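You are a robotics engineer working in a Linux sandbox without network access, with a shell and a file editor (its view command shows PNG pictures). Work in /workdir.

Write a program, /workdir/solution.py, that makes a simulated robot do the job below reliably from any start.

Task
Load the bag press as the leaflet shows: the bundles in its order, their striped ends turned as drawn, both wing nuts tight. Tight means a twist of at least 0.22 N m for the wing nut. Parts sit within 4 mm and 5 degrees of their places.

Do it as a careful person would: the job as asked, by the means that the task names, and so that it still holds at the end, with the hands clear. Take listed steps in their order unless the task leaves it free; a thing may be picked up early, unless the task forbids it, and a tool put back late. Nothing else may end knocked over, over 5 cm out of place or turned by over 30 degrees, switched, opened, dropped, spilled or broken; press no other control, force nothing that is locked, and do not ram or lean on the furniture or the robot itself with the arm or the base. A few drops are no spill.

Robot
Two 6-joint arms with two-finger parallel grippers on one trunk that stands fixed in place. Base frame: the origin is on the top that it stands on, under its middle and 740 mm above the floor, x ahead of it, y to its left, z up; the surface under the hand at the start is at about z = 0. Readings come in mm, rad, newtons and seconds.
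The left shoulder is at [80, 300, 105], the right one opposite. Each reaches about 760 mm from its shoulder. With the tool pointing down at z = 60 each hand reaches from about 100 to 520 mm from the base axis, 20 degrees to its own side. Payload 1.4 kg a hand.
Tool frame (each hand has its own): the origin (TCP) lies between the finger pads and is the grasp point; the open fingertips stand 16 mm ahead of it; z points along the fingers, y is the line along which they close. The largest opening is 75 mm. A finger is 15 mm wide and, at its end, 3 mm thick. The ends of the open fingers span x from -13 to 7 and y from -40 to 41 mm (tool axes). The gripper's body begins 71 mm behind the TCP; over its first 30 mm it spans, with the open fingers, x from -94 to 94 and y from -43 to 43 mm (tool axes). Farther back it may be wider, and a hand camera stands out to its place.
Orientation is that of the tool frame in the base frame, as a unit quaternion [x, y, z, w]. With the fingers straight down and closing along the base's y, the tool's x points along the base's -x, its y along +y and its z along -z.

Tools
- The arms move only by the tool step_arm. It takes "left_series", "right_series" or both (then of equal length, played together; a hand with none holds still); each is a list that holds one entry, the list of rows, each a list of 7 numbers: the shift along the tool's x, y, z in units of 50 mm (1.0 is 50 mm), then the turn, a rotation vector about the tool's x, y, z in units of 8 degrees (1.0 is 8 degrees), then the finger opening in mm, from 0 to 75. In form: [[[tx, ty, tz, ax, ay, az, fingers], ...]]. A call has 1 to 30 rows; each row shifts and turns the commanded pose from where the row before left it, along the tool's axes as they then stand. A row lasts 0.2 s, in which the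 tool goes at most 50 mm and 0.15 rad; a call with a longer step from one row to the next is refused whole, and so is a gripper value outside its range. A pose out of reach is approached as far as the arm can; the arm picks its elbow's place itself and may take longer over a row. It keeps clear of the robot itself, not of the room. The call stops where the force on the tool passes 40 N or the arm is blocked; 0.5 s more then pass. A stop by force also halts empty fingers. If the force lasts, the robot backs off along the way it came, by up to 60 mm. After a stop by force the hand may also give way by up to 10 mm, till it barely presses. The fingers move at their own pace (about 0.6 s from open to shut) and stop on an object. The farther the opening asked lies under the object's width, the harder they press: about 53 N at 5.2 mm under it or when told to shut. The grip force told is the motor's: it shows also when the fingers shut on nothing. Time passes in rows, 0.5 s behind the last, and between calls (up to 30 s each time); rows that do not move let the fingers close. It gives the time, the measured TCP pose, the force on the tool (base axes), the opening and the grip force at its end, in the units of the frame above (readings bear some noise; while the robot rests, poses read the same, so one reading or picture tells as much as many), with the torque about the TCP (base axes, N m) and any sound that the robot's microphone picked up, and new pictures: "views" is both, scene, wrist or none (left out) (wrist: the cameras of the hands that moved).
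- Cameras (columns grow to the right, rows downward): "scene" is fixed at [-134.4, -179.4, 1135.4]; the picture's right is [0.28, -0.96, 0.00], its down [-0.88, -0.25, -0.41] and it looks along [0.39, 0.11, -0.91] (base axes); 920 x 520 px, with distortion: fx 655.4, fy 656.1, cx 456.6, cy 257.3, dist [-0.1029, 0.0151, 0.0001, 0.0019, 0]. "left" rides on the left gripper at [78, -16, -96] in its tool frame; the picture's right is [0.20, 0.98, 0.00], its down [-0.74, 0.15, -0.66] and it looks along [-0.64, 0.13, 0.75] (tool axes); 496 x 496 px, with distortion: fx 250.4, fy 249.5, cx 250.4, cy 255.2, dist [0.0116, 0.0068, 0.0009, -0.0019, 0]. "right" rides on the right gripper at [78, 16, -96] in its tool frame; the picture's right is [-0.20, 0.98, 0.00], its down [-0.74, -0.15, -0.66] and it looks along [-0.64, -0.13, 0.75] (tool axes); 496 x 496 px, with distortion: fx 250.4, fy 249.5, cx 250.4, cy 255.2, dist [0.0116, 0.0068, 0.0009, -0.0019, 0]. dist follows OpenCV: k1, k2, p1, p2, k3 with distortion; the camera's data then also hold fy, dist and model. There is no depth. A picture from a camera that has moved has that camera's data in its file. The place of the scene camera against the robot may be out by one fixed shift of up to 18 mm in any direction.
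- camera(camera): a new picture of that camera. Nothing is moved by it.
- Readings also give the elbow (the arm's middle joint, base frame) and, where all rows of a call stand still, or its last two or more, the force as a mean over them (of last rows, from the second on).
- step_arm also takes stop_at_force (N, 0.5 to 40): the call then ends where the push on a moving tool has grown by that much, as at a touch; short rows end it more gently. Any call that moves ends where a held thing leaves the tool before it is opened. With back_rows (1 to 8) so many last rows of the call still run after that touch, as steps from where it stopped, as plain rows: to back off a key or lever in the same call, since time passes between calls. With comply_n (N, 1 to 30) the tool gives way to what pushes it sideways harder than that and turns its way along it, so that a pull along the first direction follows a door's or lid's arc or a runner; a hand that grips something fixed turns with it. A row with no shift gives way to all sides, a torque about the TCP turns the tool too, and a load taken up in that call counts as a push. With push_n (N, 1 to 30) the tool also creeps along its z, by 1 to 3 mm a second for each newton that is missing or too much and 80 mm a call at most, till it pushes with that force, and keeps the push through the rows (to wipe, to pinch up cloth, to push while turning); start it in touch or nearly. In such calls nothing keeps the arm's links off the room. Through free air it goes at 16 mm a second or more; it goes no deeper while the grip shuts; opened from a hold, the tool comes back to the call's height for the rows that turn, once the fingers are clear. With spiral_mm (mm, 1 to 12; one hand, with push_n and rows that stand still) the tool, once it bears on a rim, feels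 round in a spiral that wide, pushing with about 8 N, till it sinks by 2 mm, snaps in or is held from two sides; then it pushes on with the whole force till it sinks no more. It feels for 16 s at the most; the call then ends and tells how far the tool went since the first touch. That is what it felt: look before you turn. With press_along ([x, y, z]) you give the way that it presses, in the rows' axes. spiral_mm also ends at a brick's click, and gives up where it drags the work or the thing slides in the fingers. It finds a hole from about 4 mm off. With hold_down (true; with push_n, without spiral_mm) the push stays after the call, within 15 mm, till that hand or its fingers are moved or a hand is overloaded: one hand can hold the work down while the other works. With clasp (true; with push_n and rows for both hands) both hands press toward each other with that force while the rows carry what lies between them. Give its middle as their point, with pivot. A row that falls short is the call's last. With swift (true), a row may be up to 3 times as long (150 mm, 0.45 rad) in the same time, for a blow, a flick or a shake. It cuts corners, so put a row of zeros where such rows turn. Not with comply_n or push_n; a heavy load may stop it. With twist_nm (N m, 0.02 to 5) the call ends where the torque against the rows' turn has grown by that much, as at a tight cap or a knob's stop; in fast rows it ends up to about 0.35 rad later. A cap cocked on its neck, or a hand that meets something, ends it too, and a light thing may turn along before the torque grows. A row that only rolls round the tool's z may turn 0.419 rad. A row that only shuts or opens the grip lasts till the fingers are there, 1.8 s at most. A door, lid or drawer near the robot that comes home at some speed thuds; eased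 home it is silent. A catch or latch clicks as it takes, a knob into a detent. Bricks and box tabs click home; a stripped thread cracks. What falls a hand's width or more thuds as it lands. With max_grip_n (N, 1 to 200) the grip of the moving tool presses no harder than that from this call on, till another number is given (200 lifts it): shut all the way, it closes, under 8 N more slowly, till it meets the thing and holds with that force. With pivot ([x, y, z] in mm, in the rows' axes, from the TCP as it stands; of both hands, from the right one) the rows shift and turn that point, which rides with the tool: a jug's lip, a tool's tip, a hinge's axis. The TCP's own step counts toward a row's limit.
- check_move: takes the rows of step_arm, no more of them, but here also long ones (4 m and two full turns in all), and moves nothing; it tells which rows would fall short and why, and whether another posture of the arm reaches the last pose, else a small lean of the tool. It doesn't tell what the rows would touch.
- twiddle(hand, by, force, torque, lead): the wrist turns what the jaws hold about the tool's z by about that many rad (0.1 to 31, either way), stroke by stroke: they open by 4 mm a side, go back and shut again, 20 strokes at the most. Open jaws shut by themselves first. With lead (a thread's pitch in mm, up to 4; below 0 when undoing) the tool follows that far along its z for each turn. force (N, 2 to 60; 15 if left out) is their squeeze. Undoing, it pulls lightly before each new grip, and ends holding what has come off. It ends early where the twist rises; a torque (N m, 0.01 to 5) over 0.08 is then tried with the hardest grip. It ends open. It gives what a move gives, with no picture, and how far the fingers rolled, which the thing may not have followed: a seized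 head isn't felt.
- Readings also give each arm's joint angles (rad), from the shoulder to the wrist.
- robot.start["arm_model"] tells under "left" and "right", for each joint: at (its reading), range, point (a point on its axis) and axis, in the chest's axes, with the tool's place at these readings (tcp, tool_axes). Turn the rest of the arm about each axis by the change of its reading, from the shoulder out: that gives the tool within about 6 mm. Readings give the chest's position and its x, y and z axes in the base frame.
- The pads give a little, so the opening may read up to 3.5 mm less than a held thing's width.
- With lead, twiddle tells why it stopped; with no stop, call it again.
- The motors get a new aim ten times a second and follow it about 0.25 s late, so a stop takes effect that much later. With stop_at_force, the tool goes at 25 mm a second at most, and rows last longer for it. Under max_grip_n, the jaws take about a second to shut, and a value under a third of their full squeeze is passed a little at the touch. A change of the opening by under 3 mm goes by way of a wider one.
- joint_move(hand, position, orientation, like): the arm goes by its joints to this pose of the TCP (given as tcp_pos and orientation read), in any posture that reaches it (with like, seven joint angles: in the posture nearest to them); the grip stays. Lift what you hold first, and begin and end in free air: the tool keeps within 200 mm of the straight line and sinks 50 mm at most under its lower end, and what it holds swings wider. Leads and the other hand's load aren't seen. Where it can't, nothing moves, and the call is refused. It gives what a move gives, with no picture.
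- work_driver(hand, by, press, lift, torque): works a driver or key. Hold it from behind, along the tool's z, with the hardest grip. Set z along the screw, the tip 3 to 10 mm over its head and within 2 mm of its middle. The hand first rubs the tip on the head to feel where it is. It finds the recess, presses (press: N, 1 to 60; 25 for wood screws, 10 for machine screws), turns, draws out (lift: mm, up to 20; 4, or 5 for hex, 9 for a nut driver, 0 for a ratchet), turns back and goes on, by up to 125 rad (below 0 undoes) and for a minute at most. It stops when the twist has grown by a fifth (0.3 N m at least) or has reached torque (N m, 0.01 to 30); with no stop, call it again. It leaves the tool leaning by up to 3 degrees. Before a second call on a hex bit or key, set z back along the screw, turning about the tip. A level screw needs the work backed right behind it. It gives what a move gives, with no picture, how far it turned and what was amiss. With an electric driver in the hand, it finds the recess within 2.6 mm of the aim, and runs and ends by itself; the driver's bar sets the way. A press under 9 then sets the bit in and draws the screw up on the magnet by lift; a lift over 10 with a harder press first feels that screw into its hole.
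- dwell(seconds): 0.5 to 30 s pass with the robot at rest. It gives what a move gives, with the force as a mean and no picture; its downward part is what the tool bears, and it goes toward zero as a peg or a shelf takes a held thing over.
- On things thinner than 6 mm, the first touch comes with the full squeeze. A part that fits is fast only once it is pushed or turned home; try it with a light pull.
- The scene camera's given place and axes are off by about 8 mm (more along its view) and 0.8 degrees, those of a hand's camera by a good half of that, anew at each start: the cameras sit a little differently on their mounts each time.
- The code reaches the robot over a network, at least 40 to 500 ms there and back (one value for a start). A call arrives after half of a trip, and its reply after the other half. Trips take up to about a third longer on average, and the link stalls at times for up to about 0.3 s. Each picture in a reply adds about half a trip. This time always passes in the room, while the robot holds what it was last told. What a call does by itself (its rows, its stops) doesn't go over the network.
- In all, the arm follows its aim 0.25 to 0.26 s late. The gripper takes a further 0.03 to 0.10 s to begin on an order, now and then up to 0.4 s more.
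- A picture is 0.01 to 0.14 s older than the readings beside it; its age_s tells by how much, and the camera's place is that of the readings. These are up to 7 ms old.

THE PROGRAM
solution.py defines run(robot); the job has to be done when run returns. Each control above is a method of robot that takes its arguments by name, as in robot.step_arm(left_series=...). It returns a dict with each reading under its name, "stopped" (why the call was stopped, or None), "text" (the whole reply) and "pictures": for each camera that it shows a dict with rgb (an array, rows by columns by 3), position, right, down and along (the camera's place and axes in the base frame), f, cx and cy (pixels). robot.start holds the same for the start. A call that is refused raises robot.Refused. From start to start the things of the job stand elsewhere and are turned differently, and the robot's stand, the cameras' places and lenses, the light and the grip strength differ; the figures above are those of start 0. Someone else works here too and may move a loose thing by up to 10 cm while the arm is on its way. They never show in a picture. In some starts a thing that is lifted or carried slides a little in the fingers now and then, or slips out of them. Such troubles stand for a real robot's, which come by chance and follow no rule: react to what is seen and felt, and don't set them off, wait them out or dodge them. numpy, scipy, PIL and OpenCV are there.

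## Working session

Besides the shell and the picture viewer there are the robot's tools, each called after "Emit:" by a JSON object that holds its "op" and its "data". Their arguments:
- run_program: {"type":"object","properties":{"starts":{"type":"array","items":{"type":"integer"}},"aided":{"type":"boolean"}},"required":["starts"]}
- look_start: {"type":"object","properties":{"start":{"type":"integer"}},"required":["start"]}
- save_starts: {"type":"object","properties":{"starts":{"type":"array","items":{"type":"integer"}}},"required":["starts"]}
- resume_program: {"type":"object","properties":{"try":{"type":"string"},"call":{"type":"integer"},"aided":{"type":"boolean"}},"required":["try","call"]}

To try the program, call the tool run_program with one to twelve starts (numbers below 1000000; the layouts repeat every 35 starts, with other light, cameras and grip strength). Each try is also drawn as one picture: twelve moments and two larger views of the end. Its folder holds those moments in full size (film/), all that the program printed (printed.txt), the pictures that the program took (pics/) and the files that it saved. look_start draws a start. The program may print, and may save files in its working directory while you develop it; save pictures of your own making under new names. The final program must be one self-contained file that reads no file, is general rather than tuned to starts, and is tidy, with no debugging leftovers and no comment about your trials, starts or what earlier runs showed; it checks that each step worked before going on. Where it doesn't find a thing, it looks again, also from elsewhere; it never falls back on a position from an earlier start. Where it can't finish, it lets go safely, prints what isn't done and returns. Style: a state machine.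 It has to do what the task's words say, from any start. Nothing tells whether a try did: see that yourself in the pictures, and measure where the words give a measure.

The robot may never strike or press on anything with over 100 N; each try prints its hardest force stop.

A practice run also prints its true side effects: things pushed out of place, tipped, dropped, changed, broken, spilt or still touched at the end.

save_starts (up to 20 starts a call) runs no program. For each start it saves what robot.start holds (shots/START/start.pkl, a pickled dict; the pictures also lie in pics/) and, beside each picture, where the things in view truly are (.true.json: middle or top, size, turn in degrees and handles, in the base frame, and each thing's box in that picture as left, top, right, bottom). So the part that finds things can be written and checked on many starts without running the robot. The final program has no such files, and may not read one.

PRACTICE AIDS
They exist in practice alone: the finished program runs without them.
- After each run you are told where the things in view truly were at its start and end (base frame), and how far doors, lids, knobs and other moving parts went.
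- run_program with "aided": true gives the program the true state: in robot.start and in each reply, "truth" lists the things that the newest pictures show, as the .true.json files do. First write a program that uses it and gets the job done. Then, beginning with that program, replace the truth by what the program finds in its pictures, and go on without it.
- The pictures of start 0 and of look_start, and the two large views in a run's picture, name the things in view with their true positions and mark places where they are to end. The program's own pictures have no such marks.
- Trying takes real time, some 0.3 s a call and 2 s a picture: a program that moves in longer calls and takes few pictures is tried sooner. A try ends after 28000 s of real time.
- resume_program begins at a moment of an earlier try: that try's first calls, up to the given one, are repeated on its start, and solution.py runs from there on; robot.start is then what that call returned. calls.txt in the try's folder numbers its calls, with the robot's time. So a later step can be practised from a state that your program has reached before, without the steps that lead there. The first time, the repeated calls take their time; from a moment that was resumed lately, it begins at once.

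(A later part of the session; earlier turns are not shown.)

```bash
cd /workdir && cat src/d_pictures.py src/e_world.py
```

```text
from c_shapes import *
# ------------------------------------------------------------------------------------------
# Pictures.  Each pixel gets one of TONES by its log(red / green), log(blue / green) and brightness.
# ------------------------------------------------------------------------------------------

TABLE_RGB = np.float32([95, 115, 101])


def chroma(rgb, blur):
    smooth = cv2.GaussianBlur(rgb, (0, 0), blur) + 2
    return np.log(smooth[..., 0] / smooth[..., 1]), np.log(smooth[..., 2] / smooth[..., 1]), smooth.mean(2)


class Shot:
    """One picture, balanced on the table's green, with the arms' readings beside it."""

    def __init__(self, picture, camera, reply):
        self.camera, self.dist = camera, np.array(picture['dist'], float)
        self.focal, self.centre = np.array([picture['f'], picture['fy']]), np.array([picture['cx'], picture['cy']])
        axes = np.array([picture['right'], picture['down'], picture['along']]).T
        self.given = pose(Rotation.from_matrix(axes).as_matrix(), picture['position'])
        self.joints = {side: read_joints(reply, side) for side in SIDES}
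        self.opening = {side: reply[side + '_gripper_width'] for side in SIDES}
        rgb = np.float32(picture['rgb'])
        red, blue, light = chroma(rgb, 1.)
        green = (red + blue < -0.22) & (red < -0.07) & (blue > -0.4) & (light > 30)
        self.rgb = rgb * (TABLE_RGB / np.median(rgb[green], 0)) if green.sum() > 500 else rgb
        self.size = np.array(rgb.shape[1::-1])
        red, blue, light = chroma(self.rgb, 0.8)
        light = np.log(light)
        misfit = [np.min([(red - a) ** 2 + 0.5 * (blue - b) ** 2 + 0.03 * (light - np.float32(np.log(c))) ** 2 for a, b, c in samples], 0)
                  for samples in TONES.values()]
        self.tones = (1 << np.argmin(misfit, 0)).astype(np.uint16)
        self.tones[[0, -1]] = self.tones[:, [0, -1]] = 0

    def project(self, points):
        """Pixels of points given in the camera's frame."""
        x, y = (np.clip(points[..., k] / points[..., 2].clip(1e-3), -1.3, 1.3) for k in (0, 1))
        k1, k2, p1, p2, k3 = self.dist
        r = x * x + y * y
        scale = 1 + r * (k1 + r * (k2 + r * k3)) + 2 * (p1 * y + p2 * x)
        return np.stack([x * scale + p2 * r, y * scale + p1 * r], -1) * self.focal + self.centre

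    def rays(self, pixels):
        flat_pixels = cv2.undistortPoints(((pixels - self.centre) / self.focal)[:, None], np.eye(3), self.dist)[:, 0]
        return np.c_[flat_pixels, np.ones(len(pixels))]

    def shows(self, points, border=5):
        pixels = self.project(points)
        return (points[..., 2] > 15) & (pixels > border).all(-1) & (pixels < self.size - border - 1).all(-1)

    def tone(self, pixels):
        """The tones at pixels; 0 outside the picture."""
        index = (pixels + 0.5).astype(int).clip(0, self.size - 1)
        return self.tones[index[..., 1], index[..., 0]]

    def colour(self, pixels):
        return cv2.remap(self.rgb, np.float32(pixels), None, cv2.INTER_LINEAR, borderMode=cv2.BORDER_REPLICATE)

    def find_edges(self, pixels, normals, tones, reach):
        """How far out along each normal lies an edge with the given tones on its inner side; NaN for none."""
        steps = int(2 * min(2.5 * reach.max(), 30)) + 4
        offsets = np.arange(-steps, steps + 1) / 2
        line = pixels[:, None] + offsets[:, None] * normals[:, None]
        aside = normals[:, None, ::-1] * [1, -1]
        profile = sum(self.colour(line + k * aside) for k in (-1, 0, 1)) / 3
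        contrast = norm(profile[:, 6:-2] - profile[:, 2:-6])
        seen, light, tones = self.tone(line), profile.sum(2), tones[:, None]
        inner, outer = seen[:, :-8], seen[:, 8:]
        darker = light[:, :-8] < 0.8 * light[:, 8:]
        fits = (inner & np.where(tones & WOOD, WOOD | TONE['brass'], tones) > 0) & (outer & tones == 0)
        fits |= (tones & TONE['darker'] > 0) & darker & ((inner & tones > 0) | (tones == TONE['darker']))
        fits |= (tones & TONE['shiny'] > 0) & (inner != TONE['table']) & ~(darker & (outer == TONE['table']))
        fits &= (inner > 0) & (outer > 0) & (contrast > 10) & (abs(offsets[4:-4]) < 2.5 * reach[:, None])
        merit = (fits * np.minimum(contrast, 50) * np.exp(-0.5 * (offsets[4:-4] / reach[:, None]) ** 2))[:, 1:-1]
        before, here, after = contrast[:, :-2], contrast[:, 1:-1], contrast[:, 2:]
        merit *= (here >= before) & (here >= after)
        best = np.arange(len(pixels)), merit.argmax(1)
        fine = 0.25 * (before - after)[best] / np.minimum((before - 2 * here + after)[best], -1e-6)
        return np.where(merit[best] > 0, offsets[5:-5][best[1]] + fine, np.nan)


from d_pictures import *
# ------------------------------------------------------------------------------------------
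# The world: one estimate of the arms' errors, the scene camera's place and the things' poses,
# improved by each picture as in a Kalman filter.
# ------------------------------------------------------------------------------------------

BLOCK = {'left': slice(0, 30), 'right': slice(30, 60), 'scene': slice(60, 66)}
ERRORS = np.r_[ArmModel.SPREAD, ArmModel.SPREAD, 14, 14, 18, [0.014] * 3]
ON_TABLE = np.array([100, 100, 0.03, 0.0002, 0.0002, 0.25])
SLIDE, PINCH = np.array([1, 0.1, 1, 0.002, 0.006, 0.002]), shift(z=10)


def climb(score, start, spread, rounds, tries=300):
    """A random search from start for the best score; spread is a matrix that scales the steps."""
    rng = np.random.default_rng(0)
    for k in range(rounds):
        samples = np.vstack([start, start + 0.6 ** k * rng.normal(size=(tries, len(spread))) @ spread])
        start = samples[score(samples).argmax()]
    return start


class Sighting:
    """How a thing showed: the length of outline in view, in pixels, the share of it that was found,
    and the share where the table showed instead."""

    def __init__(self, length=0., found=0., bare=0.):
        self.length, self.found, self.bare = length, found, bare
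        self.confirmed = bool(length > 20 and found > 0.5 and bare < 0.12)
        self.refuted = bool(length > 20 and bare > 0.2)
        self.likely = bool(length > 20 and found > 0.3 and not self.refuted)


class World:
    def __init__(self):
        self.press, self.leaflet, self.parts = Thing('press'), Thing('leaflet'), [Thing('bundle', colour) for colour in COLOURS]
        self.parts += [Thing(kind) for kind in ('board', 'board', 'beam', 'nut', 'nut', 'washer', 'washer', 'sleeve', 'sleeve')]
        self.things = [self.press] + self.parts[:6] + [self.leaflet, Thing('ream')] + self.parts[6:]
        self.block = {thing: slice(66 + 6 * k, 72 + 6 * k) for k, thing in enumerate(self.things)}
        self.errors, self.joints = np.zeros(66), {}
        self.cov = np.diag(np.r_[ERRORS, np.zeros(6 * len(self.things))] ** 2)

    def doubt(self, thing, spread, frame=np.eye(4)):
        """Allow that the thing has shifted and turned by about spread, along its own axes or those of a frame on it."""
        block, R = self.block[thing], frame[:3, :3]
        moves = np.block([[R, np.cross(frame[:3, 3], R.T).T], [0 * R, R]]) * spread
        moves[5] *= not thing.round
        self.cov[block, block] += moves @ moves.T

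    def place(self, thing, where, spread, hand=None):
        """Take the thing to be at where, give or take spread; with hand, it rides along with that hand."""
        thing.pose, thing.hand = where, hand
        thing.hold = inv(where) @ self.model(hand).tool(self.joints[hand]) if hand else None
        self.cov[self.block[thing]] = self.cov[:, self.block[thing]] = 0
        self.doubt(thing, spread)

    def pinch(self, part, hand):
        """The fingers have shut on the part.  A small one they have drawn to their middle."""
        tool = self.model(hand).tool(self.joints[hand])
        if part.long:
            self.place(part, part.pose, [1.5, 1.5, 0.8, 0.01, 0.015, 0.02], hand)
        else:
            aside = (part.pose[:3, 3] - tool[:3, 3]) @ tool[:3, 1] * tool[:3, 1]
            self.place(part, shift(*-aside) @ part.pose, [0.5, 0.5, 0.4, 0.002, 0.002, 0.1], hand)

    def turn_round(self, thing):
        """Swap the thing's two ends in the estimate."""
        change = np.zeros(len(self.cov))
        change[self.block[thing]][5] = np.pi
        self.accept(change, self.cov)

    def model(self, side, change=np.zeros(66)):
        return ArmModel(side, (self.errors + change[:66])[BLOCK[side]])

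    def follow(self, joints):
        """Take note of the arms' postures."""
        for side, q in joints.items():
            rest, kept = slice(BLOCK[side].stop - 6, BLOCK[side].stop), np.exp(-sweep(q - self.joints.get(side, q)) / 120)
            self.errors[rest] *= kept
            self.cov[rest] *= kept
            self.cov[:, rest] *= kept
            self.cov[rest, rest] += np.diag(ERRORS[rest] ** 2) * (1 - kept ** 2)
            self.joints[side] = q
        for thing in self.things:
            if thing.hand:
                thing.pose = self.model(thing.hand).tool(self.joints[thing.hand]) @ inv(thing.hold)

    def find_mount(self, shots):
        """Learn where a hand's camera sits from where the open fingers show in its pictures."""
        shot, side = shots[0], shots[0].camera
        corners = FINGER_EDGE + [0, shot.opening[side] / 2, 0]
        edges = np.concatenate([np.linspace(corners[:-1], corners[1:], 13) * [1, sign, 1] for sign in (1, -1)], 1)

        def pixels(points, shifts):
            return shot.project(apply(inv(shift(*shifts.T) @ CAMERA[side]), points.reshape(-1, 3)))

        def score(shifts):
            at = pixels(edges[1::2], shifts)
            return sum(np.sqrt(norm(each.colour(at + k * normals) - each.colour(at - k * normals))).clip(max=7).sum(1)
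                       for each in shots for k in (1, 3))

        normals = unit(pixels(edges[2::2], np.zeros(3)) - pixels(edges[1::2], np.zeros(3)))[:, ::-1] * [-1, 1]
        rough = climb(score, np.zeros(3), 5 * np.eye(3), 4, 1000)
        self.errors[BLOCK[side]][18:21] = climb(score, rough, np.diag([0.8, 0.8, 3]) @ CAMERA[side][:3, :3].T, 6)

    def camera(self, shot, change=np.zeros(66)):
        if shot.camera == 'scene':
            return shot.given @ twist((self.errors + change[:66])[BLOCK['scene']])
        return self.model(shot.camera, change).camera(shot.joints[shot.camera])

    def in_view(self, shot, things, change):
        """The things' poses in the camera's frame, were the estimate changed by change."""
        places = [self.model(thing.hand, change).tool(shot.joints[thing.hand]) @ inv(thing.hold) if thing.hand else thing.pose
                  for thing in things]
        return inv(self.camera(shot, change)) @ np.array([T @ twist(change[self.block[thing]]) for thing, T in zip(things, places)])

    def slopes(self, shot, things, change):
        """How each pose of in_view twists with each element of change."""
        slopes = np.zeros((len(things), 6, len(change)))
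        back = inv(self.in_view(shot, things, change))
        for name in {shot.camera} | {thing.hand for thing in things if thing.hand}:
            for k in range(66)[BLOCK[name]]:
                D = back @ self.in_view(shot, things, change + 1e-5 * (np.arange(len(change)) == k)) * 1e5
                slopes[..., k] = D[:, [0, 1, 2, 2, 0, 1], [3, 3, 3, 1, 2, 0]]
        for slope, thing in zip(slopes, things):
            slope[:, self.block[thing]] = np.kron(np.eye(2), twist(change[self.block[thing]])[:3, :3].T)
        return slopes

    def hidden(self, shot, points, change=None):
        """Which points, in the camera's frame, lie behind the robot or behind a thing."""
        known = [thing for thing in self.things if thing.pose is not None]
        change = np.zeros(len(self.cov)) if change is None else change
        robot = TRUNK + [item for side in SIDES for item in
                         body_of(side, self.model(side, change).frames(shot.joints[side]), shot.opening[side])]
        back = inv(self.camera(shot, change))
        screens = [(back @ T, solid, 0.012) for T, solid in robot]
        screens += [(M, solid, 0.) for thing, M in zip(known, self.in_view(shot, known, change) if known else []) for solid in thing.looks]
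        hidden, rays = ~shot.shows(points), unit(points)
        for M, solid, blur in screens:
            middle, back = apply(M, solid.middle), inv(M)
            margin = blur * norm(middle) - 0.3
            near = ~hidden & (norm(np.cross(rays, middle)) < solid.radius + margin)
            if near.any() and solid.distance(back[:3, 3]) > 12:
                hidden[near] = solid.hides(back[:3, 3], apply(back, points[near]), margin)
        return hidden

    def outlines(self, shot, things, change):
        """The edge points of things that should show: owner, point, direction and tones of each."""
        poses = self.in_view(shot, things, change)
        pieces = [thing.outline(eye) for thing, eye in zip(things, inv(poses)[:, :3, 3])]
        owner = np.repeat(range(len(things)), [len(points) for points, _, _ in pieces])
        points, along, tones = map(np.concatenate, zip(*pieces))
        shown = ~self.hidden(shot, apply(poses[owner], points[:, None])[:, 0], change)
        return owner[shown], points[shown], along[shown], tones[shown]

    def fit(self, shot, things, within=np.inf):
        """The change that brings the things' outlines onto the picture's edges, what is then left of the doubt,
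        and how each thing showed."""
        n = len(self.cov)
        change, narrowing = np.zeros(n), 1.
        for turn in range(7):
            if turn in (0, 1) and (turn == 0 or far):
                owner, points, along, tones = self.outlines(shot, things, change)
                if len(owner) < 5:
                    return np.zeros(n), self.cov, [Sighting()] * len(things)
                slopes = self.slopes(shot, things, change)[owner]
            poses = self.in_view(shot, things, change)[owner]
            nudged = apply(poses, points[:, None] + 0.01 * np.vstack([np.zeros(3), np.eye(3)]))
            pixels = shot.project(nudged)
            pixels, flow = pixels[:, 0], 100 * (pixels[:, 1:] - pixels[:, :1])
            tangents = np.einsum('nk,nkj->nj', along, flow)
            normals = unit(tangents)[:, ::-1] * [-1, 1]
            pulls = np.einsum('nkj,nj->nk', flow, normals)
            J = np.einsum('nk,nkj->nj', np.c_[pulls, np.cross(points, pulls)], slopes)
            doubt = np.sqrt(((J @ self.cov) * J).sum(1).clip(0, within ** 2))
            if turn == 0:
                far = np.median(doubt) > 10
                if far:
                    change, narrowing = self.search(shot, pixels, flow, points, normals, tones, slopes), 0.4
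                    continue
            reach = np.clip(1.5 * doubt, 1.5, 14) * narrowing + 0.8
            offsets = shot.find_edges(pixels, normals, tones, reach)
            weight = np.minimum(norm(tangents) / 6, 1) * np.isfinite(offsets)
            weight /= np.array([thing.edge_noise for thing in things])[owner] ** 2 * (1 + np.bincount(owner, weight)[owner] / 40)
            wanted = np.nan_to_num(offsets) + J @ change
            misfit = np.nan_to_num(offsets)
            for scale in (reach, reach / 2, reach / 2):
                weighted = J.T * (weight / (1 + (misfit / scale) ** 2))
                cov = np.linalg.solve(np.eye(n) + self.cov @ weighted @ J, self.cov)
                change = cov @ weighted @ wanted
                misfit = wanted - J @ change
            narrowing *= 0.5
            if reach.max() < 1.6:
                break
        length = norm(tangents).clip(max=12) * (tones != TONE['darker'])
        found = np.isfinite(offsets) & (abs(misfit) < 1 + 0.4 * norm(pulls))
        bare = shot.tone(pixels - 2 * normals) == TONE['table']
        sums = [np.bincount(owner, length * share, len(things)) for share in (1, found, bare & ~found)]
        return change, (cov + cov.T) / 2, [Sighting(total, a / (total + 1e-9), b / (total + 1e-9)) for total, a, b in zip(*sums)]

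    def search(self, shot, pixels, flow, points, normals, tones, slopes):
        """A rough change that lays the outlines on the right tones, however far off they are."""
        few = np.flatnonzero(tones != TONE['darker'])[::len(tones) // 300 + 1]
        moves = np.einsum('nkj,nki->inj', np.concatenate([flow, np.cross(points[:, :, None], flow, axis=1)], 1)[few], slopes[few])

        def score(changes):
            at = pixels[few] + np.tensordot(changes, moves, 1)
            inner, outer = (shot.tone(at + k * normals[few]) for k in (-4, 4))
            return ((inner & tones[few] > 0) * (1. + (outer == TONE['table'])) - (inner == TONE['table'])).sum(1)

        variances, axes = np.linalg.eigh(self.cov)
        return climb(score, np.zeros(len(self.cov)), (axes * np.sqrt(variances.clip(0))).T, 6, 1500)

    def accept(self, change, cov):
        turn = np.eye(len(cov))
        for thing, block in self.block.items():
            step = twist(change[block])
            turn[block, block] = np.kron(np.eye(2), step[:3, :3].T)
            if thing.hand:
                thing.hold = inv(step) @ thing.hold
            elif thing.pose is not None:
                thing.pose = thing.pose @ step
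        self.errors, self.cov = self.errors + change[:66], turn @ cov @ turn.T
        self.follow(self.joints)

    def see(self, shot, things=None):
        """Learn from a picture.  Returns how each thing showed; those that it refutes teach nothing."""
        self.follow(shot.joints)
        things = [thing for thing in things or self.things if thing.pose is not None]
        sightings = dict.fromkeys(self.things, Sighting())
        while things:
            change, cov, results = self.fit(shot, things)
            sightings.update(zip(things, results))
            if not any(result.refuted for result in results):
                self.accept(change, cov)
                for thing in things:
                    if thing.kind == 'bundle' and sightings[thing].likely and not thing.hand:
                        self.tell_ends(shot, thing)
                break
            things = [thing for thing in things if not sightings[thing].refuted]
        return sightings

    def find_in_fingers(self, shot, part):
        """Take a held part to have slid or swung between the fingers, if the picture fits that clearly better.
        Returns whether the picture shows the part at all."""
        self.doubt(part, 0.3 * SLIDE, part.hold @ PINCH)
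        hold, cov, (unmoved,) = part.hold, self.cov, self.fit(shot, [part])[2]
        best = unmoved.likely * (unmoved.found + (0.1 if part.long else 0.25)), hold, np.zeros(len(cov)), cov
        for swing in sorted(np.arange(-40, 41, 2 if part.long else 8), key=abs):
            if abs(swing) > 16 and (best[0] or part.small):
                break
            part.hold, self.cov = hold @ PINCH @ spin(1, swing * DEG) @ inv(PINCH), cov.copy()
            self.doubt(part, SLIDE * [3, 1, 2, 1, 3 if part.long else 12, 1], part.hold @ PINCH)
            change, narrowed, (sighting,) = self.fit(shot, [part], within=8.)
            if sighting.confirmed and sighting.found > best[0]:
                best = sighting.found, part.hold, change, narrowed
        part.hold = best[1]
        self.accept(*best[2:])
        return best[0] > 0

    def tell_ends(self, shot, bundle):
        """Add up what the pictures say about a bundle's striped end, and swap its ends when most of that is against."""
        def striped(x):
            """2 if its top shows a stripe about x, -1 if it is plain there, 0 if that cannot be told."""
            points = apply(inv(self.camera(shot)) @ bundle.pose, grid(x + np.arange(-16, 17, 2), (-8, 0, 8), [HEIGHT['bundle']]))
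            pixels, hue = shot.project(points).reshape(-1, 3, 2), np.array(TONES[bundle.colour][0][:2])
            if abs(np.linalg.det([pixels[-1, 0] - pixels[0, 0], unit(pixels[0, 2] - pixels[0, 0])])) < 12 or self.hidden(shot, points).any():
                return 0
            colours = np.log(shot.colour(pixels).mean(1) + 2)
            tint = (colours[:, ::2] - colours[:, 1:2]) @ hue / (hue @ hue)
            tint = np.sort(tint)[-3] - np.median(tint)
            return 2 * int(tint > 0.2) - int(tint < 0.08)

        bundle.sureness = min(bundle.sureness + striped(STRIPE_X) - striped(-STRIPE_X), 5)
        if bundle.sureness < 0:
            self.turn_round(bundle)
            bundle.sureness *= -1

    def blanked(self, shot):
        """The picture with the things whose places are known marked as such in its tones."""
        shot, known = copy.copy(shot), [thing for thing in self.things if thing.pose is not None]
        shot.tones = shot.tones.copy()
        for thing in known:
            for solid in thing.looks:
                points = apply(inv(self.camera(shot)) @ thing.pose, solid.points)
                if (ahead := points[:, 2] > 15).any():
                    cv2.fillConvexPoly(shot.tones, cv2.convexHull(np.int32(shot.project(points[ahead]).round())), TONE['known'])
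        return shot

    def guesses(self, shot, thing, z):
        """Poses at the height z where the picture's tones look like the thing, each with its merit."""
        rng, shot = np.random.default_rng(0), shot if z else self.blanked(shot)
        camera, solids = shift(z=-z) @ self.camera(shot), [solid for solid in thing.looks if solid.tones & ~TONE['darker']]
        back, eye, each = inv(camera), camera[:3, 3], 48 // len(solids)
        _, blobs, stats, _ = cv2.connectedComponentsWithStats(np.uint8(shot.tones.T & solids[0].tones > 0))
        sizes = stats[blobs, cv2.CC_STAT_AREA]
        pixels = np.argwhere((blobs > 0) & (sizes > 20) & (rng.random(sizes.shape) < 400 / sizes))
        if len(pixels) < 8:
            return []
        rays = unit(shot.rays(pixels)) @ camera[:3, :3].T
        rays = (rays / -rays[:, 2:].clip(max=-0.01))[rays[:, 2] < (-0.45 if thing.kind == 'washer' else -0.22)]
        rays = rays[~self.hidden(shot, apply(back, eye + rays * (eye[2] - solids[0].middle[2])))]
        if len(rays) < 8:
            return []
        inner = np.vstack([solid.middle + rng.uniform(0.55, 0.95, (each, 1)) * (np.resize(rng.permutation(solid.edge), (each, 3)) - solid.middle)
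                           for solid in solids])
        tones, rim = np.repeat([solid.tones for solid in solids], each), BULK[thing.kind][0]
        telling, area = np.where(tones & PLAIN, 0.25, 1.), np.repeat([solid.area for solid in solids], each)
        outer = rng.permutation(rim.edge + 7 * unit((rim.face_a + rim.face_b) * [1, 1, 0]))[:32]

        def score(places):
            poses = back @ flat(*places.T)
            inside, around = (shot.tone(shot.project(apply(poses, points))) for points in (inner, outer))
            shown = np.maximum((inside != TONE['known']) @ telling, (0.8 if thing.long else 0.55) * telling.sum())
            return ((inside & tones > 0) @ telling / shown * (1 + 0.7 * np.isin(around, (TONE['table'], TONE['known'])).mean(1))
                    - 1.5 * (inside == TONE['table']) @ area / area.sum() - 0.3 * (around & solids[0].tones > 0).mean(1))

        rays, yaws = rng.choice(rays, 12000), rng.uniform(-1, 1, 12000) * (70 * DEG if thing.kind == 'leaflet' else np.pi)
        within = apply(spin(2, yaws), rng.choice(inner[tones == tones[0]], (len(yaws), 1)))[:, 0]
        places = np.c_[(eye + rays * (eye[2] - within[:, 2:]) - within)[:, :2], yaws]
        places = places[(norm(abs(places[:, :2]) - FOOT['left'][:2, 3]) < 750) & (places[:, 0] > -20)]
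        places, best = places[np.argsort(-score(places))], []
        spread = np.diag([rim.radius / 12 + 2] * 2 + [15 / (rim.radius + 30)])
        while len(places) and len(best) < 5:
            ends = np.array([climb(score, places[0] + [0, 0, turn], spread, 4, 200) for turn in (0, np.pi)])
            best.append(ends[score(ends).argmax()])
            places = places[norm(places[:, :2] - places[0, :2]) > rim.radius / 4 + 15]
        merits = score(np.array(best)) if best else []
        return [(merit, flat(*place, z)) for merit, place in zip(merits, best) if merit > (1.45 if tones[0] & PLAIN else 0.8)]

    def find(self, shots, thing, z=0.):
        """Look for a thing whose place is not known, on the table or at the height z.  Returns whether the pictures show it."""
        guesses = [(merit, place, shot) for shot in shots for merit, place in self.guesses(shot, thing, z)]
        for _, place, shot in sorted(guesses, key=lambda guess: -guess[0])[:8]:
            if any(solid.distance(apply(inv(T) @ place, thing.looks[0].middle)) < 3
                   for rest in self.things if rest.pose is not None for T, solid in rest.bulk()):
                continue
            self.follow(shot.joints)
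            self.place(thing, place, ON_TABLE)
            thing.sureness = 0
            change, cov, (sighting,) = self.fit(shot, [thing], within=3.)
            whole = thing.outline(inv(self.in_view(shot, [thing], change))[0, :3, 3])[0]
            if sighting.confirmed and len(self.outlines(shot, [thing], change)[0]) > 0.5 * len(whole) * thing.small:
                self.accept(change, cov)
                votes = [self.see(another, [thing])[thing] for another in shots if another is not shot]
                if sum(vote.refuted - vote.confirmed for vote in votes) < 1:
                    return True
            thing.pose = None
        return False
```

```bash
cd /workdir && cat src/f_planning.py src/g_arms.py
```

```text
from e_world import *
# ------------------------------------------------------------------------------------------
# Planning: which hand takes a part how, and along which way.
# ------------------------------------------------------------------------------------------

ROOMY, LOAD_MARGIN, LOOSE_JOINT, USABLE = 14., 8., 0.14, 0.2
HOVER, ENTRY, HEADROOM, SPARE, OPEN = 55., ROD_TOP + 7, 32., 12., 75.
TIP_HEIGHT = {'bundle': 5., 'board': 2., 'beam': 4., 'sleeve': 12., 'washer': 1.8, 'nut': 2.5}
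HUB_TIPS, WING_TIPS, AROUND_WINGS = 4., 7., 68.
ROOM_TO_LOOK = np.array([600., 640.])
ANY_TURN, HALF_TURN = np.arange(-180, 180, 10) * DEG, np.array([0, np.pi])
SAME_TURNS = {'bundle': np.zeros(1), 'board': HALF_TURN, 'beam': HALF_TURN,
              'sleeve': ANY_TURN, 'washer': ANY_TURN, 'nut': HALF_TURN}
PARKED = {'left': np.array([1.1, -0.3, 1.5, 1.35, 0., 0.]), 'right': np.array([-1.1, -0.3, 1.5, 1.35, 0., 0.])}


def other(side):
    return SIDES[side == 'left']


def grasp(tip_height, tilt, offset=0.):
    """The tool in a part's frame, facing along x, with the fingertips tip_height over the part's underside."""
    height = tip_height + 16 * np.cos(tilt) + np.maximum(7 * np.sin(tilt), -6 * np.sin(tilt))
    return aim(np.stack([offset - 13 * np.sin(tilt) + np.cos(tilt), 0 * tilt, height], -1), 0., tilt)


def grasps(kind):
    """The ways to hold a part, and what speaks against each."""
    if kind not in LONG:
        turn, tilt = grid([0, -12, 12, -22, 22, 90, 82, 98] if kind == 'nut' else [0], range(-20, 30 if kind == 'washer' else 48, 4)).T * DEG
        crosswise = turn > 1
        return (spin(2, turn) @ grasp(TIP_HEIGHT[kind] + 4 * crosswise, tilt),
                0.6 * abs(tilt - 12 * DEG) + abs(wrap(turn, np.pi / 2)) + 0.5 * crosswise)
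    turn, tilt, offset = grid(HALF_TURN[:2 if kind == 'bundle' else 1], np.arange(-24, 44, 4) * DEG, np.arange(-45, 62, 5)).T
    return spin(2, turn) @ grasp(TIP_HEIGHT[kind], tilt, offset), 0.3 * abs(tilt) + abs(offset) / 200


def awkward_grasps(kind):
    """Holds that only serve to fetch a part out of a tight spot: askew, off its middle, steep, high or rolled."""
    if kind in LONG:
        turn, tilt, offset, skew = grid(HALF_TURN, np.arange(20, 48, 4) * DEG, np.arange(-45, 46, 15), pair(20 * DEG)).T
        return spin(2, turn) @ flat(offset, 0, skew) @ grasp(TIP_HEIGHT[kind], tilt), 0.3 * tilt + abs(offset) / 200
    tall = kind == 'sleeve'
    tilt, offset, roll = grid(np.arange(-20, 56, 4) * DEG, (-3.5, 0, 3.5), np.arange(-tall, 1 + tall) * 10 * DEG).T
    return grasp(TIP_HEIGHT[kind] + 7 * tall, tilt, offset) @ spin(0, roll), 0.3 * abs(tilt) + abs(offset) / 20 + abs(roll)


def span(kind, hold):
    """How wide the part is between the fingers."""
    askew = abs(hold[..., 0, 1])
    return np.where((kind == 'nut') & (askew > 0.7), LENGTH[kind], WIDTH[kind] + 8 * (kind in LONG) * (askew > 0.25))


class Space:
    """The room that one arm has while the other is parked.  Postures near those in balked are avoided."""

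    def __init__(self, world, side, without=None, balked=()):
        self.side, self.model, self.press = side, world.model(side), world.press
        self.balked = [q for owner, q in balked if owner == side]
        parked = body_of(other(side), world.model(other(side)).frames(PARKED[other(side)]), OPEN)
        self.obstacles = [(None, *item) for item in TRUNK + parked]
        self.obstacles += [(thing, *item) for thing in world.things if thing is not without and not thing.hand for item in thing.bulk()]
        self.middles = np.array([apply(T, solid.middle) for _, T, solid in self.obstacles])
        self.radii = np.array([solid.radius for _, _, solid in self.obstacles])

    def clearance(self, q, opening, load=None, support=None):
        """The least gap at each posture.  load is a part in the hand.
        support is what the fingertips may come close to, 'table' or 'stack'; without it the arm keeps well over the table."""
        frames = self.model.frames(q)
        body = body_of(self.side, frames, opening)
        tips = [solid for _, solid in FINGER_BULK[:2]] if support else []
        if load:
            body += [(frames[-1] @ inv(load.hold), solid) for solid in BULK[load.kind]]
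        gaps = np.full(len(q), 2 * ROOMY)
        for i, (T, solid) in enumerate(body):
            excuse, margin = ROOMY * (solid in tips), LOAD_MARGIN * bool(load and i == len(body) - 1)
            gaps = np.minimum(gaps, apply(T, solid.corners)[..., 2].min(1) + excuse - (0 if support or i == 0 else PRESS_TOP))
            apart = norm(apply(T, solid.middle[None]) - self.middles).min(0) - self.radii - solid.radius
            for k in np.flatnonzero(apart < 2 * ROOMY + margin):
                thing, U, obstacle = self.obstacles[k]
                if thing or i > 0 or norm(U[:3, 3] - FOOT[self.side][:3, 3]) > 1:
                    kept = margin + (-excuse * (thing.fitted and support == 'stack') if thing else 2)
                    gaps = np.minimum(gaps, separation(T, solid, U, obstacle, 2 * ROOMY + max(kept, 0)) - kept)
            if i > 2:
                gaps = np.minimum(gaps, separation(T, solid, frames[0], LINK_BULK[0], 2 * ROOMY))
        return gaps

    def rate(self, tools, way, opening, support):
        """How well the arm reaches each tool pose along the shifts of way: from 0 (not at all) to 1."""
        q = self.model.joints(way[:, None] @ tools.reshape(-1, 4, 4))
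        opening = np.broadcast_to(opening, tools.shape[:-2]).ravel()
        quality = np.minimum(slack(q).min(0) / LOOSE_JOINT, 1)
        for balked in self.balked:
            quality[(sweep(q - balked) < 60).any(0)] = 0
        for postures in q:
            live = quality > USABLE
            if live.any():
                quality[live] = np.minimum(quality[live], self.clearance(postures[live], opening[live], support=support) / ROOMY)
        return np.where(quality > USABLE, quality, 0).reshape(tools.shape[:-2])

    def route(self, start, goal, opening, load=None, leeway=1.):
        """Postures that lead from start to goal, or None.  They come closer to things than either end does by leeway at most."""
        ends = self.clearance(np.array([start, goal]), opening, load)
        rng = np.random.default_rng(0)
        raised = [self.model.upward(q, height)[-1] for q in (start, goal) for height in (15, 35, 70, 130)]
        nodes = np.array([start, goal, PARKED[self.side], *(q for q in raised if slack(q) > 0)])
        known = {}

        def free(i, j):
            if (i, j) not in known:
                q = np.linspace(nodes[i], nodes[j], int(sweep(nodes[j] - nodes[i]) / 14) + 2)
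                wanted = np.min([ends[k] - leeway + sweep(q - nodes[k]) / (8 * leeway) for k in (0, 1)], 0).clip(max=ROOMY)
                known[i, j] = (self.clearance(q, opening, load) >= wanted).all()
            return known[i, j]

        for spread in (0., 0.15, 0.3, 0.5):
            share = rng.uniform(-0.3, 1.3, (120 if spread else 0, 1)).clip(0, 1)
            extra = start + (goal - start) * share + spread * rng.normal([0, -0.7, -0.7, 0, 0, 0], 1, (len(share), 6))
            extra = extra[slack(extra) > 0.05]
            if len(extra):
                nodes = np.vstack([nodes, extra[self.clearance(extra, opening, load) >= 2 * ROOMY - 1]])
            cost = sweep(nodes[:, None] - nodes) + 60
            for _ in range(60):
                for edge in (edge for edge in known if not known[edge]):
                    cost[edge] = np.inf
                before, path = dijkstra(cost, indices=0, return_predecessors=True)[1], [1]
                while path[0] > 0:
                    path.insert(0, before[path[0]])
                if path[0] < 0:
                    break
                if all(free(i, j) for i, j in zip(path, path[1:])):
                    return nodes[path[1:]]
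        return None

    def way_off(self, part, opening):
        """The sideways shift that frees a part, just gripped, from what lies close beside it or over it."""
        distances = np.arange(0, 49, 6.)
        shifts = shift(*(distances[:, None, None] * circle(1, n=12)).reshape(-1, 2).T)
        poses = shift(z=8) @ shifts @ part.pose
        q = self.model.joints(shift(z=[[0], [HOVER - 8]]) @ poses @ part.hold)
        gaps = np.array([np.minimum(self.clearance(np.nan_to_num(q[0]), opening, support='stack'), 7)]
                        + [separation(poses, BULK[part.kind][0], U, obstacle, 7) for _, U, obstacle in self.obstacles])
        no_closer = (gaps >= np.minimum(gaps[:, :1], 3) - 0.5).all(0) & (slack(q).min(0) > 0.02)
        passable = np.logical_and.accumulate(no_closer.reshape(len(distances), -1)).ravel()
        merit = gaps.min(0) + 10 * (gaps.min(0) > 0) - norm(shifts[:, :2, 3]) / 5
        return shifts[np.where(passable, merit, -np.inf).argmax()]

    def views(self, point, distances):
        """Free postures in which the hand's camera has point in plain sight."""
        yaw, tilt, roll, distance = grid(ANY_TURN[::2], np.arange(-10, 61, 10) * DEG, [-0.3, 0, 0.3], distances).T
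        sight = CAMERA[self.side][:3, 3] + distance[:, None] * [-0.3, 0, 0.954]
        tools = aim(point, yaw, tilt, roll) @ shift(*-sight.T)
        q = self.model.joints(tools)
        q = q[(slack(q) > LOOSE_JOINT) & (abs(tools[:, :2, 3]) < ROOM_TO_LOOK).all(1)]
        q = q[self.clearance(q, OPEN) >= 2 * ROOMY - 1] if len(q) else q
        eyes, free = self.model.camera(q)[:, :3, 3], np.ones(len(q), bool)
        for _, T, solid in self.obstacles:
            if solid.distance(apply(inv(T), point)) > 1:
                free &= ~solid.hides(apply(inv(T), point), apply(inv(T), eyes))
        return q[free]


class Carry:
    """One part's journey: by which hand, held how, to which pose, and whether that is its seat.
    Near the rods' tops the part may be rolled about its length."""

    def __init__(self, space, hold, goal, roll=0., final=True):
        self.side, self.press, self.hold, self.roll, self.final = space.side, space.press, hold, roll, final
        self.place, self.top = (inv(self.press.pose) @ goal, ENTRY) if final else (goal, goal[2, 3] + HOVER)

    @property
    def goal(self):
        return self.press.pose @ self.place if self.final else self.place

    def at(self, heights):
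        """The part's poses with its underside at these heights over its goal."""
        return way_in(self.goal, self.roll, heights) @ self.goal


def way_in(goal, roll, heights):
    """The shifts of goal that bring it to these heights."""
    heights = np.asarray(heights, float)
    rolls = roll * np.clip(1 - (ENTRY - heights) / (6 * abs(roll) / DEG + 1), 0, 1)
    return goal @ shift(z=heights - goal[2, 3]) @ spin(0, rolls) @ inv(goal)


def ways_to_seat(space, kind, seat, holds):
    """For each hold: its quality at the seat and the best carry with it."""
    goals = seat @ spin(2, ANY_TURN if kind == 'nut' else SAME_TURNS[kind])
    middle = max(ENTRY - 48, seat[2, 3])
    heights = np.unique(np.r_[np.linspace(seat[2, 3], middle, 4), np.linspace(middle, ENTRY, 5)])
    best = [(0., None)] * len(holds)
    for roll in np.array([0, 4, -4, 7, -7, 10, -10] if kind in LONG else [0]) * DEG:
        quality = space.rate(goals[:, None] @ holds, way_in(seat, roll, heights), span(kind, holds) + SPARE, 'stack')
        quality *= 1 - 3.5 * abs(roll)
        if kind == 'nut':
            quality = np.minimum(quality, 0.25 + 0.75 * np.min([np.roll(quality, k, 0) for k in range(8)], 0))
        merit = quality + 0.01 * sum(np.roll(quality, k, 0) for k in range(-3, 4)) * (quality > 0)
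        for k, i in enumerate(merit.argmax(0)):
            if quality[i, k] > best[k][0]:
                best[k] = quality[i, k], Carry(space, holds[k], goals[i], roll * np.sign(goals[i, :3, 0] @ seat[:3, 0]))
        if quality.max() > 0.6:
            break
    return best


def ways_to_take(space, kind, places, holds):
    """The quality of each hold on a part at each of places, and the turn of the part's frame that gives it."""
    turns = spin(2, SAME_TURNS[kind][::3 if len(places) > 1 and LENGTH[kind] < 50 else 1])
    quality = space.rate((places[:, None] @ turns)[:, :, None] @ holds, shift(z=[0, HOVER]), span(kind, holds) + SPARE,
                         'stack' if places[0, 2, 3] > 10 else 'table')
    merit = quality + 0.01 * sum(np.roll(quality, k, 1) for k in range(-3, 4)) * (quality > 0)
    return quality.max(1), turns[merit.argmax(1)]


def free_spots(space, kind, is_bare):
    """Poses on the bare table, not too far from the press, where a part has room all round."""
    yaws = np.arange(0, 360 if kind == 'bundle' else 180 if LENGTH[kind] > 50 else 1, 20) * DEG
    spots = flat(*grid(np.arange(110, 540, 35), np.arange(-560, 561, 35), yaws).T)
    cover = grid(np.linspace(-1, 1, 9) * (LENGTH[kind] / 2 + 12), np.array([-1, 0, 1]) * (WIDTH[kind] / 2 + 15), [0])
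    spots = spots[is_bare(apply(spots, cover)).all(1) & (abs(spots[:, 1, 3] - space.press.pose[1, 3]) < 520)]
    for _, U, obstacle in space.obstacles:
        spots = spots[separation(spots, BULK[kind][0], U, obstacle, 21) > 20]
    return spots


def plan_carry(spaces, part, seat, is_bare):
    """The best carry that brings the part to its seat, or else to a spot from where it can go there; or None."""
    holds, faults = grasps(part.kind)
    takes, puts, options = [], [], []
    for side, space in spaces.items():
        (at_start,), (turns,) = ways_to_take(space, part.kind, part.pose[None], holds)
        at_seat = ways_to_seat(space, part.kind, seat, holds)
        for hold, fault, take, turn, (put, carry) in zip(holds, faults, at_start, turns, at_seat):
            if take:
                takes.append((take - 0.3 * fault, side, turn @ hold))
            if put:
                puts.append((put - 0.3 * fault, side, hold))
            if take and put:
                options.append((min(take, put) + 0.3 * put - 0.3 * fault,
                                Carry(space, turn @ hold, carry.goal @ inv(turn), carry.roll * turn[0, 0])))
    if max([score for score, _, _ in takes], default=0) < 0.3:
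        holds, faults = awkward_grasps(part.kind)
        for side, space in spaces.items():
            (at_start,), (turns,) = ways_to_take(space, part.kind, part.pose[None], holds)
            takes += [(take - 0.3 * fault, side, turn @ hold) for hold, fault, take, turn in zip(holds, faults, at_start, turns) if take]
    if takes and puts and max([score for score, _ in options], default=0) < 0.5 * max(score for score, _, _ in puts):
        options += detours(spaces, part, takes, puts, is_bare)
    return max(options, key=lambda option: option[0])[1] if options else None


def detours(spaces, part, takes, puts, is_bare):
    """Carries to a spot on the table, by one of takes, from where one of puts reaches the seat."""
    def best_few(items):
        items = sorted(items, key=lambda item: -item[0])
        return [item for side in SIDES for facing in (-1, 1)
                for item in [item for item in items if item[1] == side and item[2][0, 0] * facing >= 0][:2]]

    spots = free_spots(spaces['left'], part.kind, is_bare)
    onward = np.zeros(len(spots))
    for score, side, hold in best_few(puts) if len(spots) else []:
        onward = np.maximum(onward, ways_to_take(spaces[side], part.kind, spots, hold[None])[0][:, 0] * score)
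    spots, onward, options = spots[onward > 0], onward[onward > 0], []
    for score, side, hold in best_few(takes) if len(spots) else []:
        (quality, turns) = (array[:, 0] for array in ways_to_take(spaces[side], part.kind, spots, hold[None]))
        merit = quality * onward * score - norm(spots[:, :2, 3] - part.pose[:2, 3]) / 5000
        k = np.where(quality > 0, merit, -1).argmax()
        if quality[k]:
            options.append((0.5 * merit[k], Carry(spaces[side], hold, spots[k] @ turns[k], final=False)))
    return options


def plan_strokes(spaces, nut):
    """How to turn a nut on its rod the farthest at a time: the hand, its tilt, and its least and greatest yaw."""
    yaws, tilts, best = np.arange(-180, 180, 5) * DEG, np.arange(2, 46, 3) * DEG, (0,)
    tools = flat(*nut.pose[:2, 3], yaws, NUT_HOME) @ grasp(HUB_TIPS + 0 * tilts, tilts)[:, None]
    way = shift(z=[0, nut.pose[2, 3] - NUT_HOME + WING_TIPS - HUB_TIPS])
    for side, space in spaces.items():
        free = np.minimum(*(space.rate(tools, way, opening, 'stack') for opening in (WIDTH['nut'], AROUND_WINGS))) > 0.45
        for (tilt, row), first in itertools.product(zip(tilts, free), range(len(yaws))):
            count = np.argmin(np.r_[np.roll(row, -first), False])
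            if count > best[0]:
                best = count, side, tilt, yaws[first], yaws[first] + (count - 1) * 5 * DEG
    return best[1:] if best[0] > 12 else None


from f_planning import *
# ------------------------------------------------------------------------------------------
# Moving an arm.
# ------------------------------------------------------------------------------------------

FRICTION_LAG = np.array([4, 8, 8, 10, 8, 10]) / 1000
ROW_UNITS = np.repeat([50., 8 * DEG], 3)


class Setback(Exception):
    """Something did not go as planned."""


class Arm:
    """Moves one hand to true poses.  The rows are steps from the last command, so that command is tracked here."""

    def __init__(self, job, side):
        self.job, self.side = job, side
        self.command, self.opening = self.joints, OPEN

    def reading(self, name):
        return self.job.reply[f'{self.side}_{name}']

    @property
    def joints(self):
        return read_joints(self.job.reply, self.side)

    @property
    def model(self):
        return self.job.world.model(self.side)

    @property
    def tool(self):
        return self.model.tool(self.joints)

    @property
    def load(self):
        return next((part for part in self.job.world.parts if part.hand == self.side), None)

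    def rows(self, postures):
        """The rows that lead from the command through the postures, as few as may be."""
        if not slack(np.array(postures)).min() > -0.01:
            raise Setback('a pose is out of reach')
        path = [self.command]
        for goal in postures:
            fine = links(np.linspace(path[-1], goal, 11))[-1]
            steps = inv(fine[:-1]) @ fine[1:]
            speed = np.maximum(norm(steps[:, :3, 3]) / 44, Rotation.from_matrix(steps[:, :3, :3]).magnitude() / 0.135)
            path += [*np.linspace(path[-1], goal, int(10 * speed.max()) + 2)[1:]]
        poses = links(np.array(path))[-1]
        return [(untwist(step) / ROW_UNITS).tolist() + [self.opening] for step in inv(poses[:-1]) @ poses[1:]]

    def may_reach(self, goal):
        """Whether the robot, which keeps clear of its own body, would let the tool go straight to goal."""
        rows = self.rows(self.model.joints(between(self.tool, goal, 15)))
        return 'fall short' not in self.job.robot.check_move(**{self.side + '_series': [rows]})['text']

    def run(self, postures, **options):
        """Pass through the postures.  Only a twist that was asked for may stop the call."""
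        rows = self.rows(postures)
        for first in range(0, len(rows), 30):
            reply = self.job.note(self.job.robot.step_arm(**{self.side + '_series': [rows[first:first + 30]]}, **options))
            if reply['stopped']:
                break
        self.command = postures[-1]
        if reply['stopped'] or np.greater(gap(*links(np.array([self.command, self.joints]))[-1]), (25, 0.2)).any():
            self.command = self.joints
            if not (reply['stopped'] and 'twist_nm' in options):
                raise Setback(reply['stopped'] or 'the arm fell short')
        return reply

    def relax(self):
        """In free air the command lies no farther from the joints than their friction allows."""
        self.command = np.clip(self.command, self.joints - FRICTION_LAG, self.joints + FRICTION_LAG)

    def grip(self, opening):
        if opening != self.opening:
            self.opening = float(opening)
            self.run([self.command] * 4)

    def swing(self, *route):
        """Go straight by the joints from posture to posture, pausing at each."""
        self.relax()
        self.run(np.repeat(route, 2, 0))

    def travel(self, goal):
        """Go to the posture goal, round whatever is in the way."""
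        if not slack(goal) > 0:
            raise Setback('a pose is out of reach')
        space = Space(self.job.world, self.side)
        for leeway in (1., 4.):
            route = space.route(self.joints, goal, self.reading('gripper_width'), self.load, leeway)
            if route is not None:
                return self.swing(*route)
        raise Setback('there is no free way')

    def line(self, *poses, step=15., **options):
        """Go straight from pose to pose."""
        self.relax()
        poses = [self.model.tool(self.command), *poses]
        self.run(self.model.joints(np.vstack([between(A, B, step) for A, B in zip(poses, poses[1:])])), **options)

    def rise(self, height):
        self.relax()
        self.run(self.model.upward(self.command, max(height, 0)))

    def creep(self, poses, within=0.5):
        """Come to the first pose and go on through the others, making up at each for the joints' lag."""
        self.relax()
        goals = self.model.joints(poses)
        for _ in range(6):
            if gap(self.tool, poses[0])[0] < within:
                break
            self.nudge(goals[0] - self.joints)
        for before, goal in zip(goals, goals[1:]):
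            self.nudge(goal - before + 0.6 * (before - self.joints))

    def nudge(self, change):
        rows = int(np.nan_to_num(sweep(change)) / 6) + 1
        self.run(np.linspace(self.command, self.command + change, rows + 1)[[*range(1, rows + 1), rows]])

    def shove(self, motions, **options):
        """Apply each of motions, given in the base frame, to the command as it stands, whatever the hand presses on."""
        return self.run(self.model.joints(motions @ self.model.tool(self.command)), **options)
```

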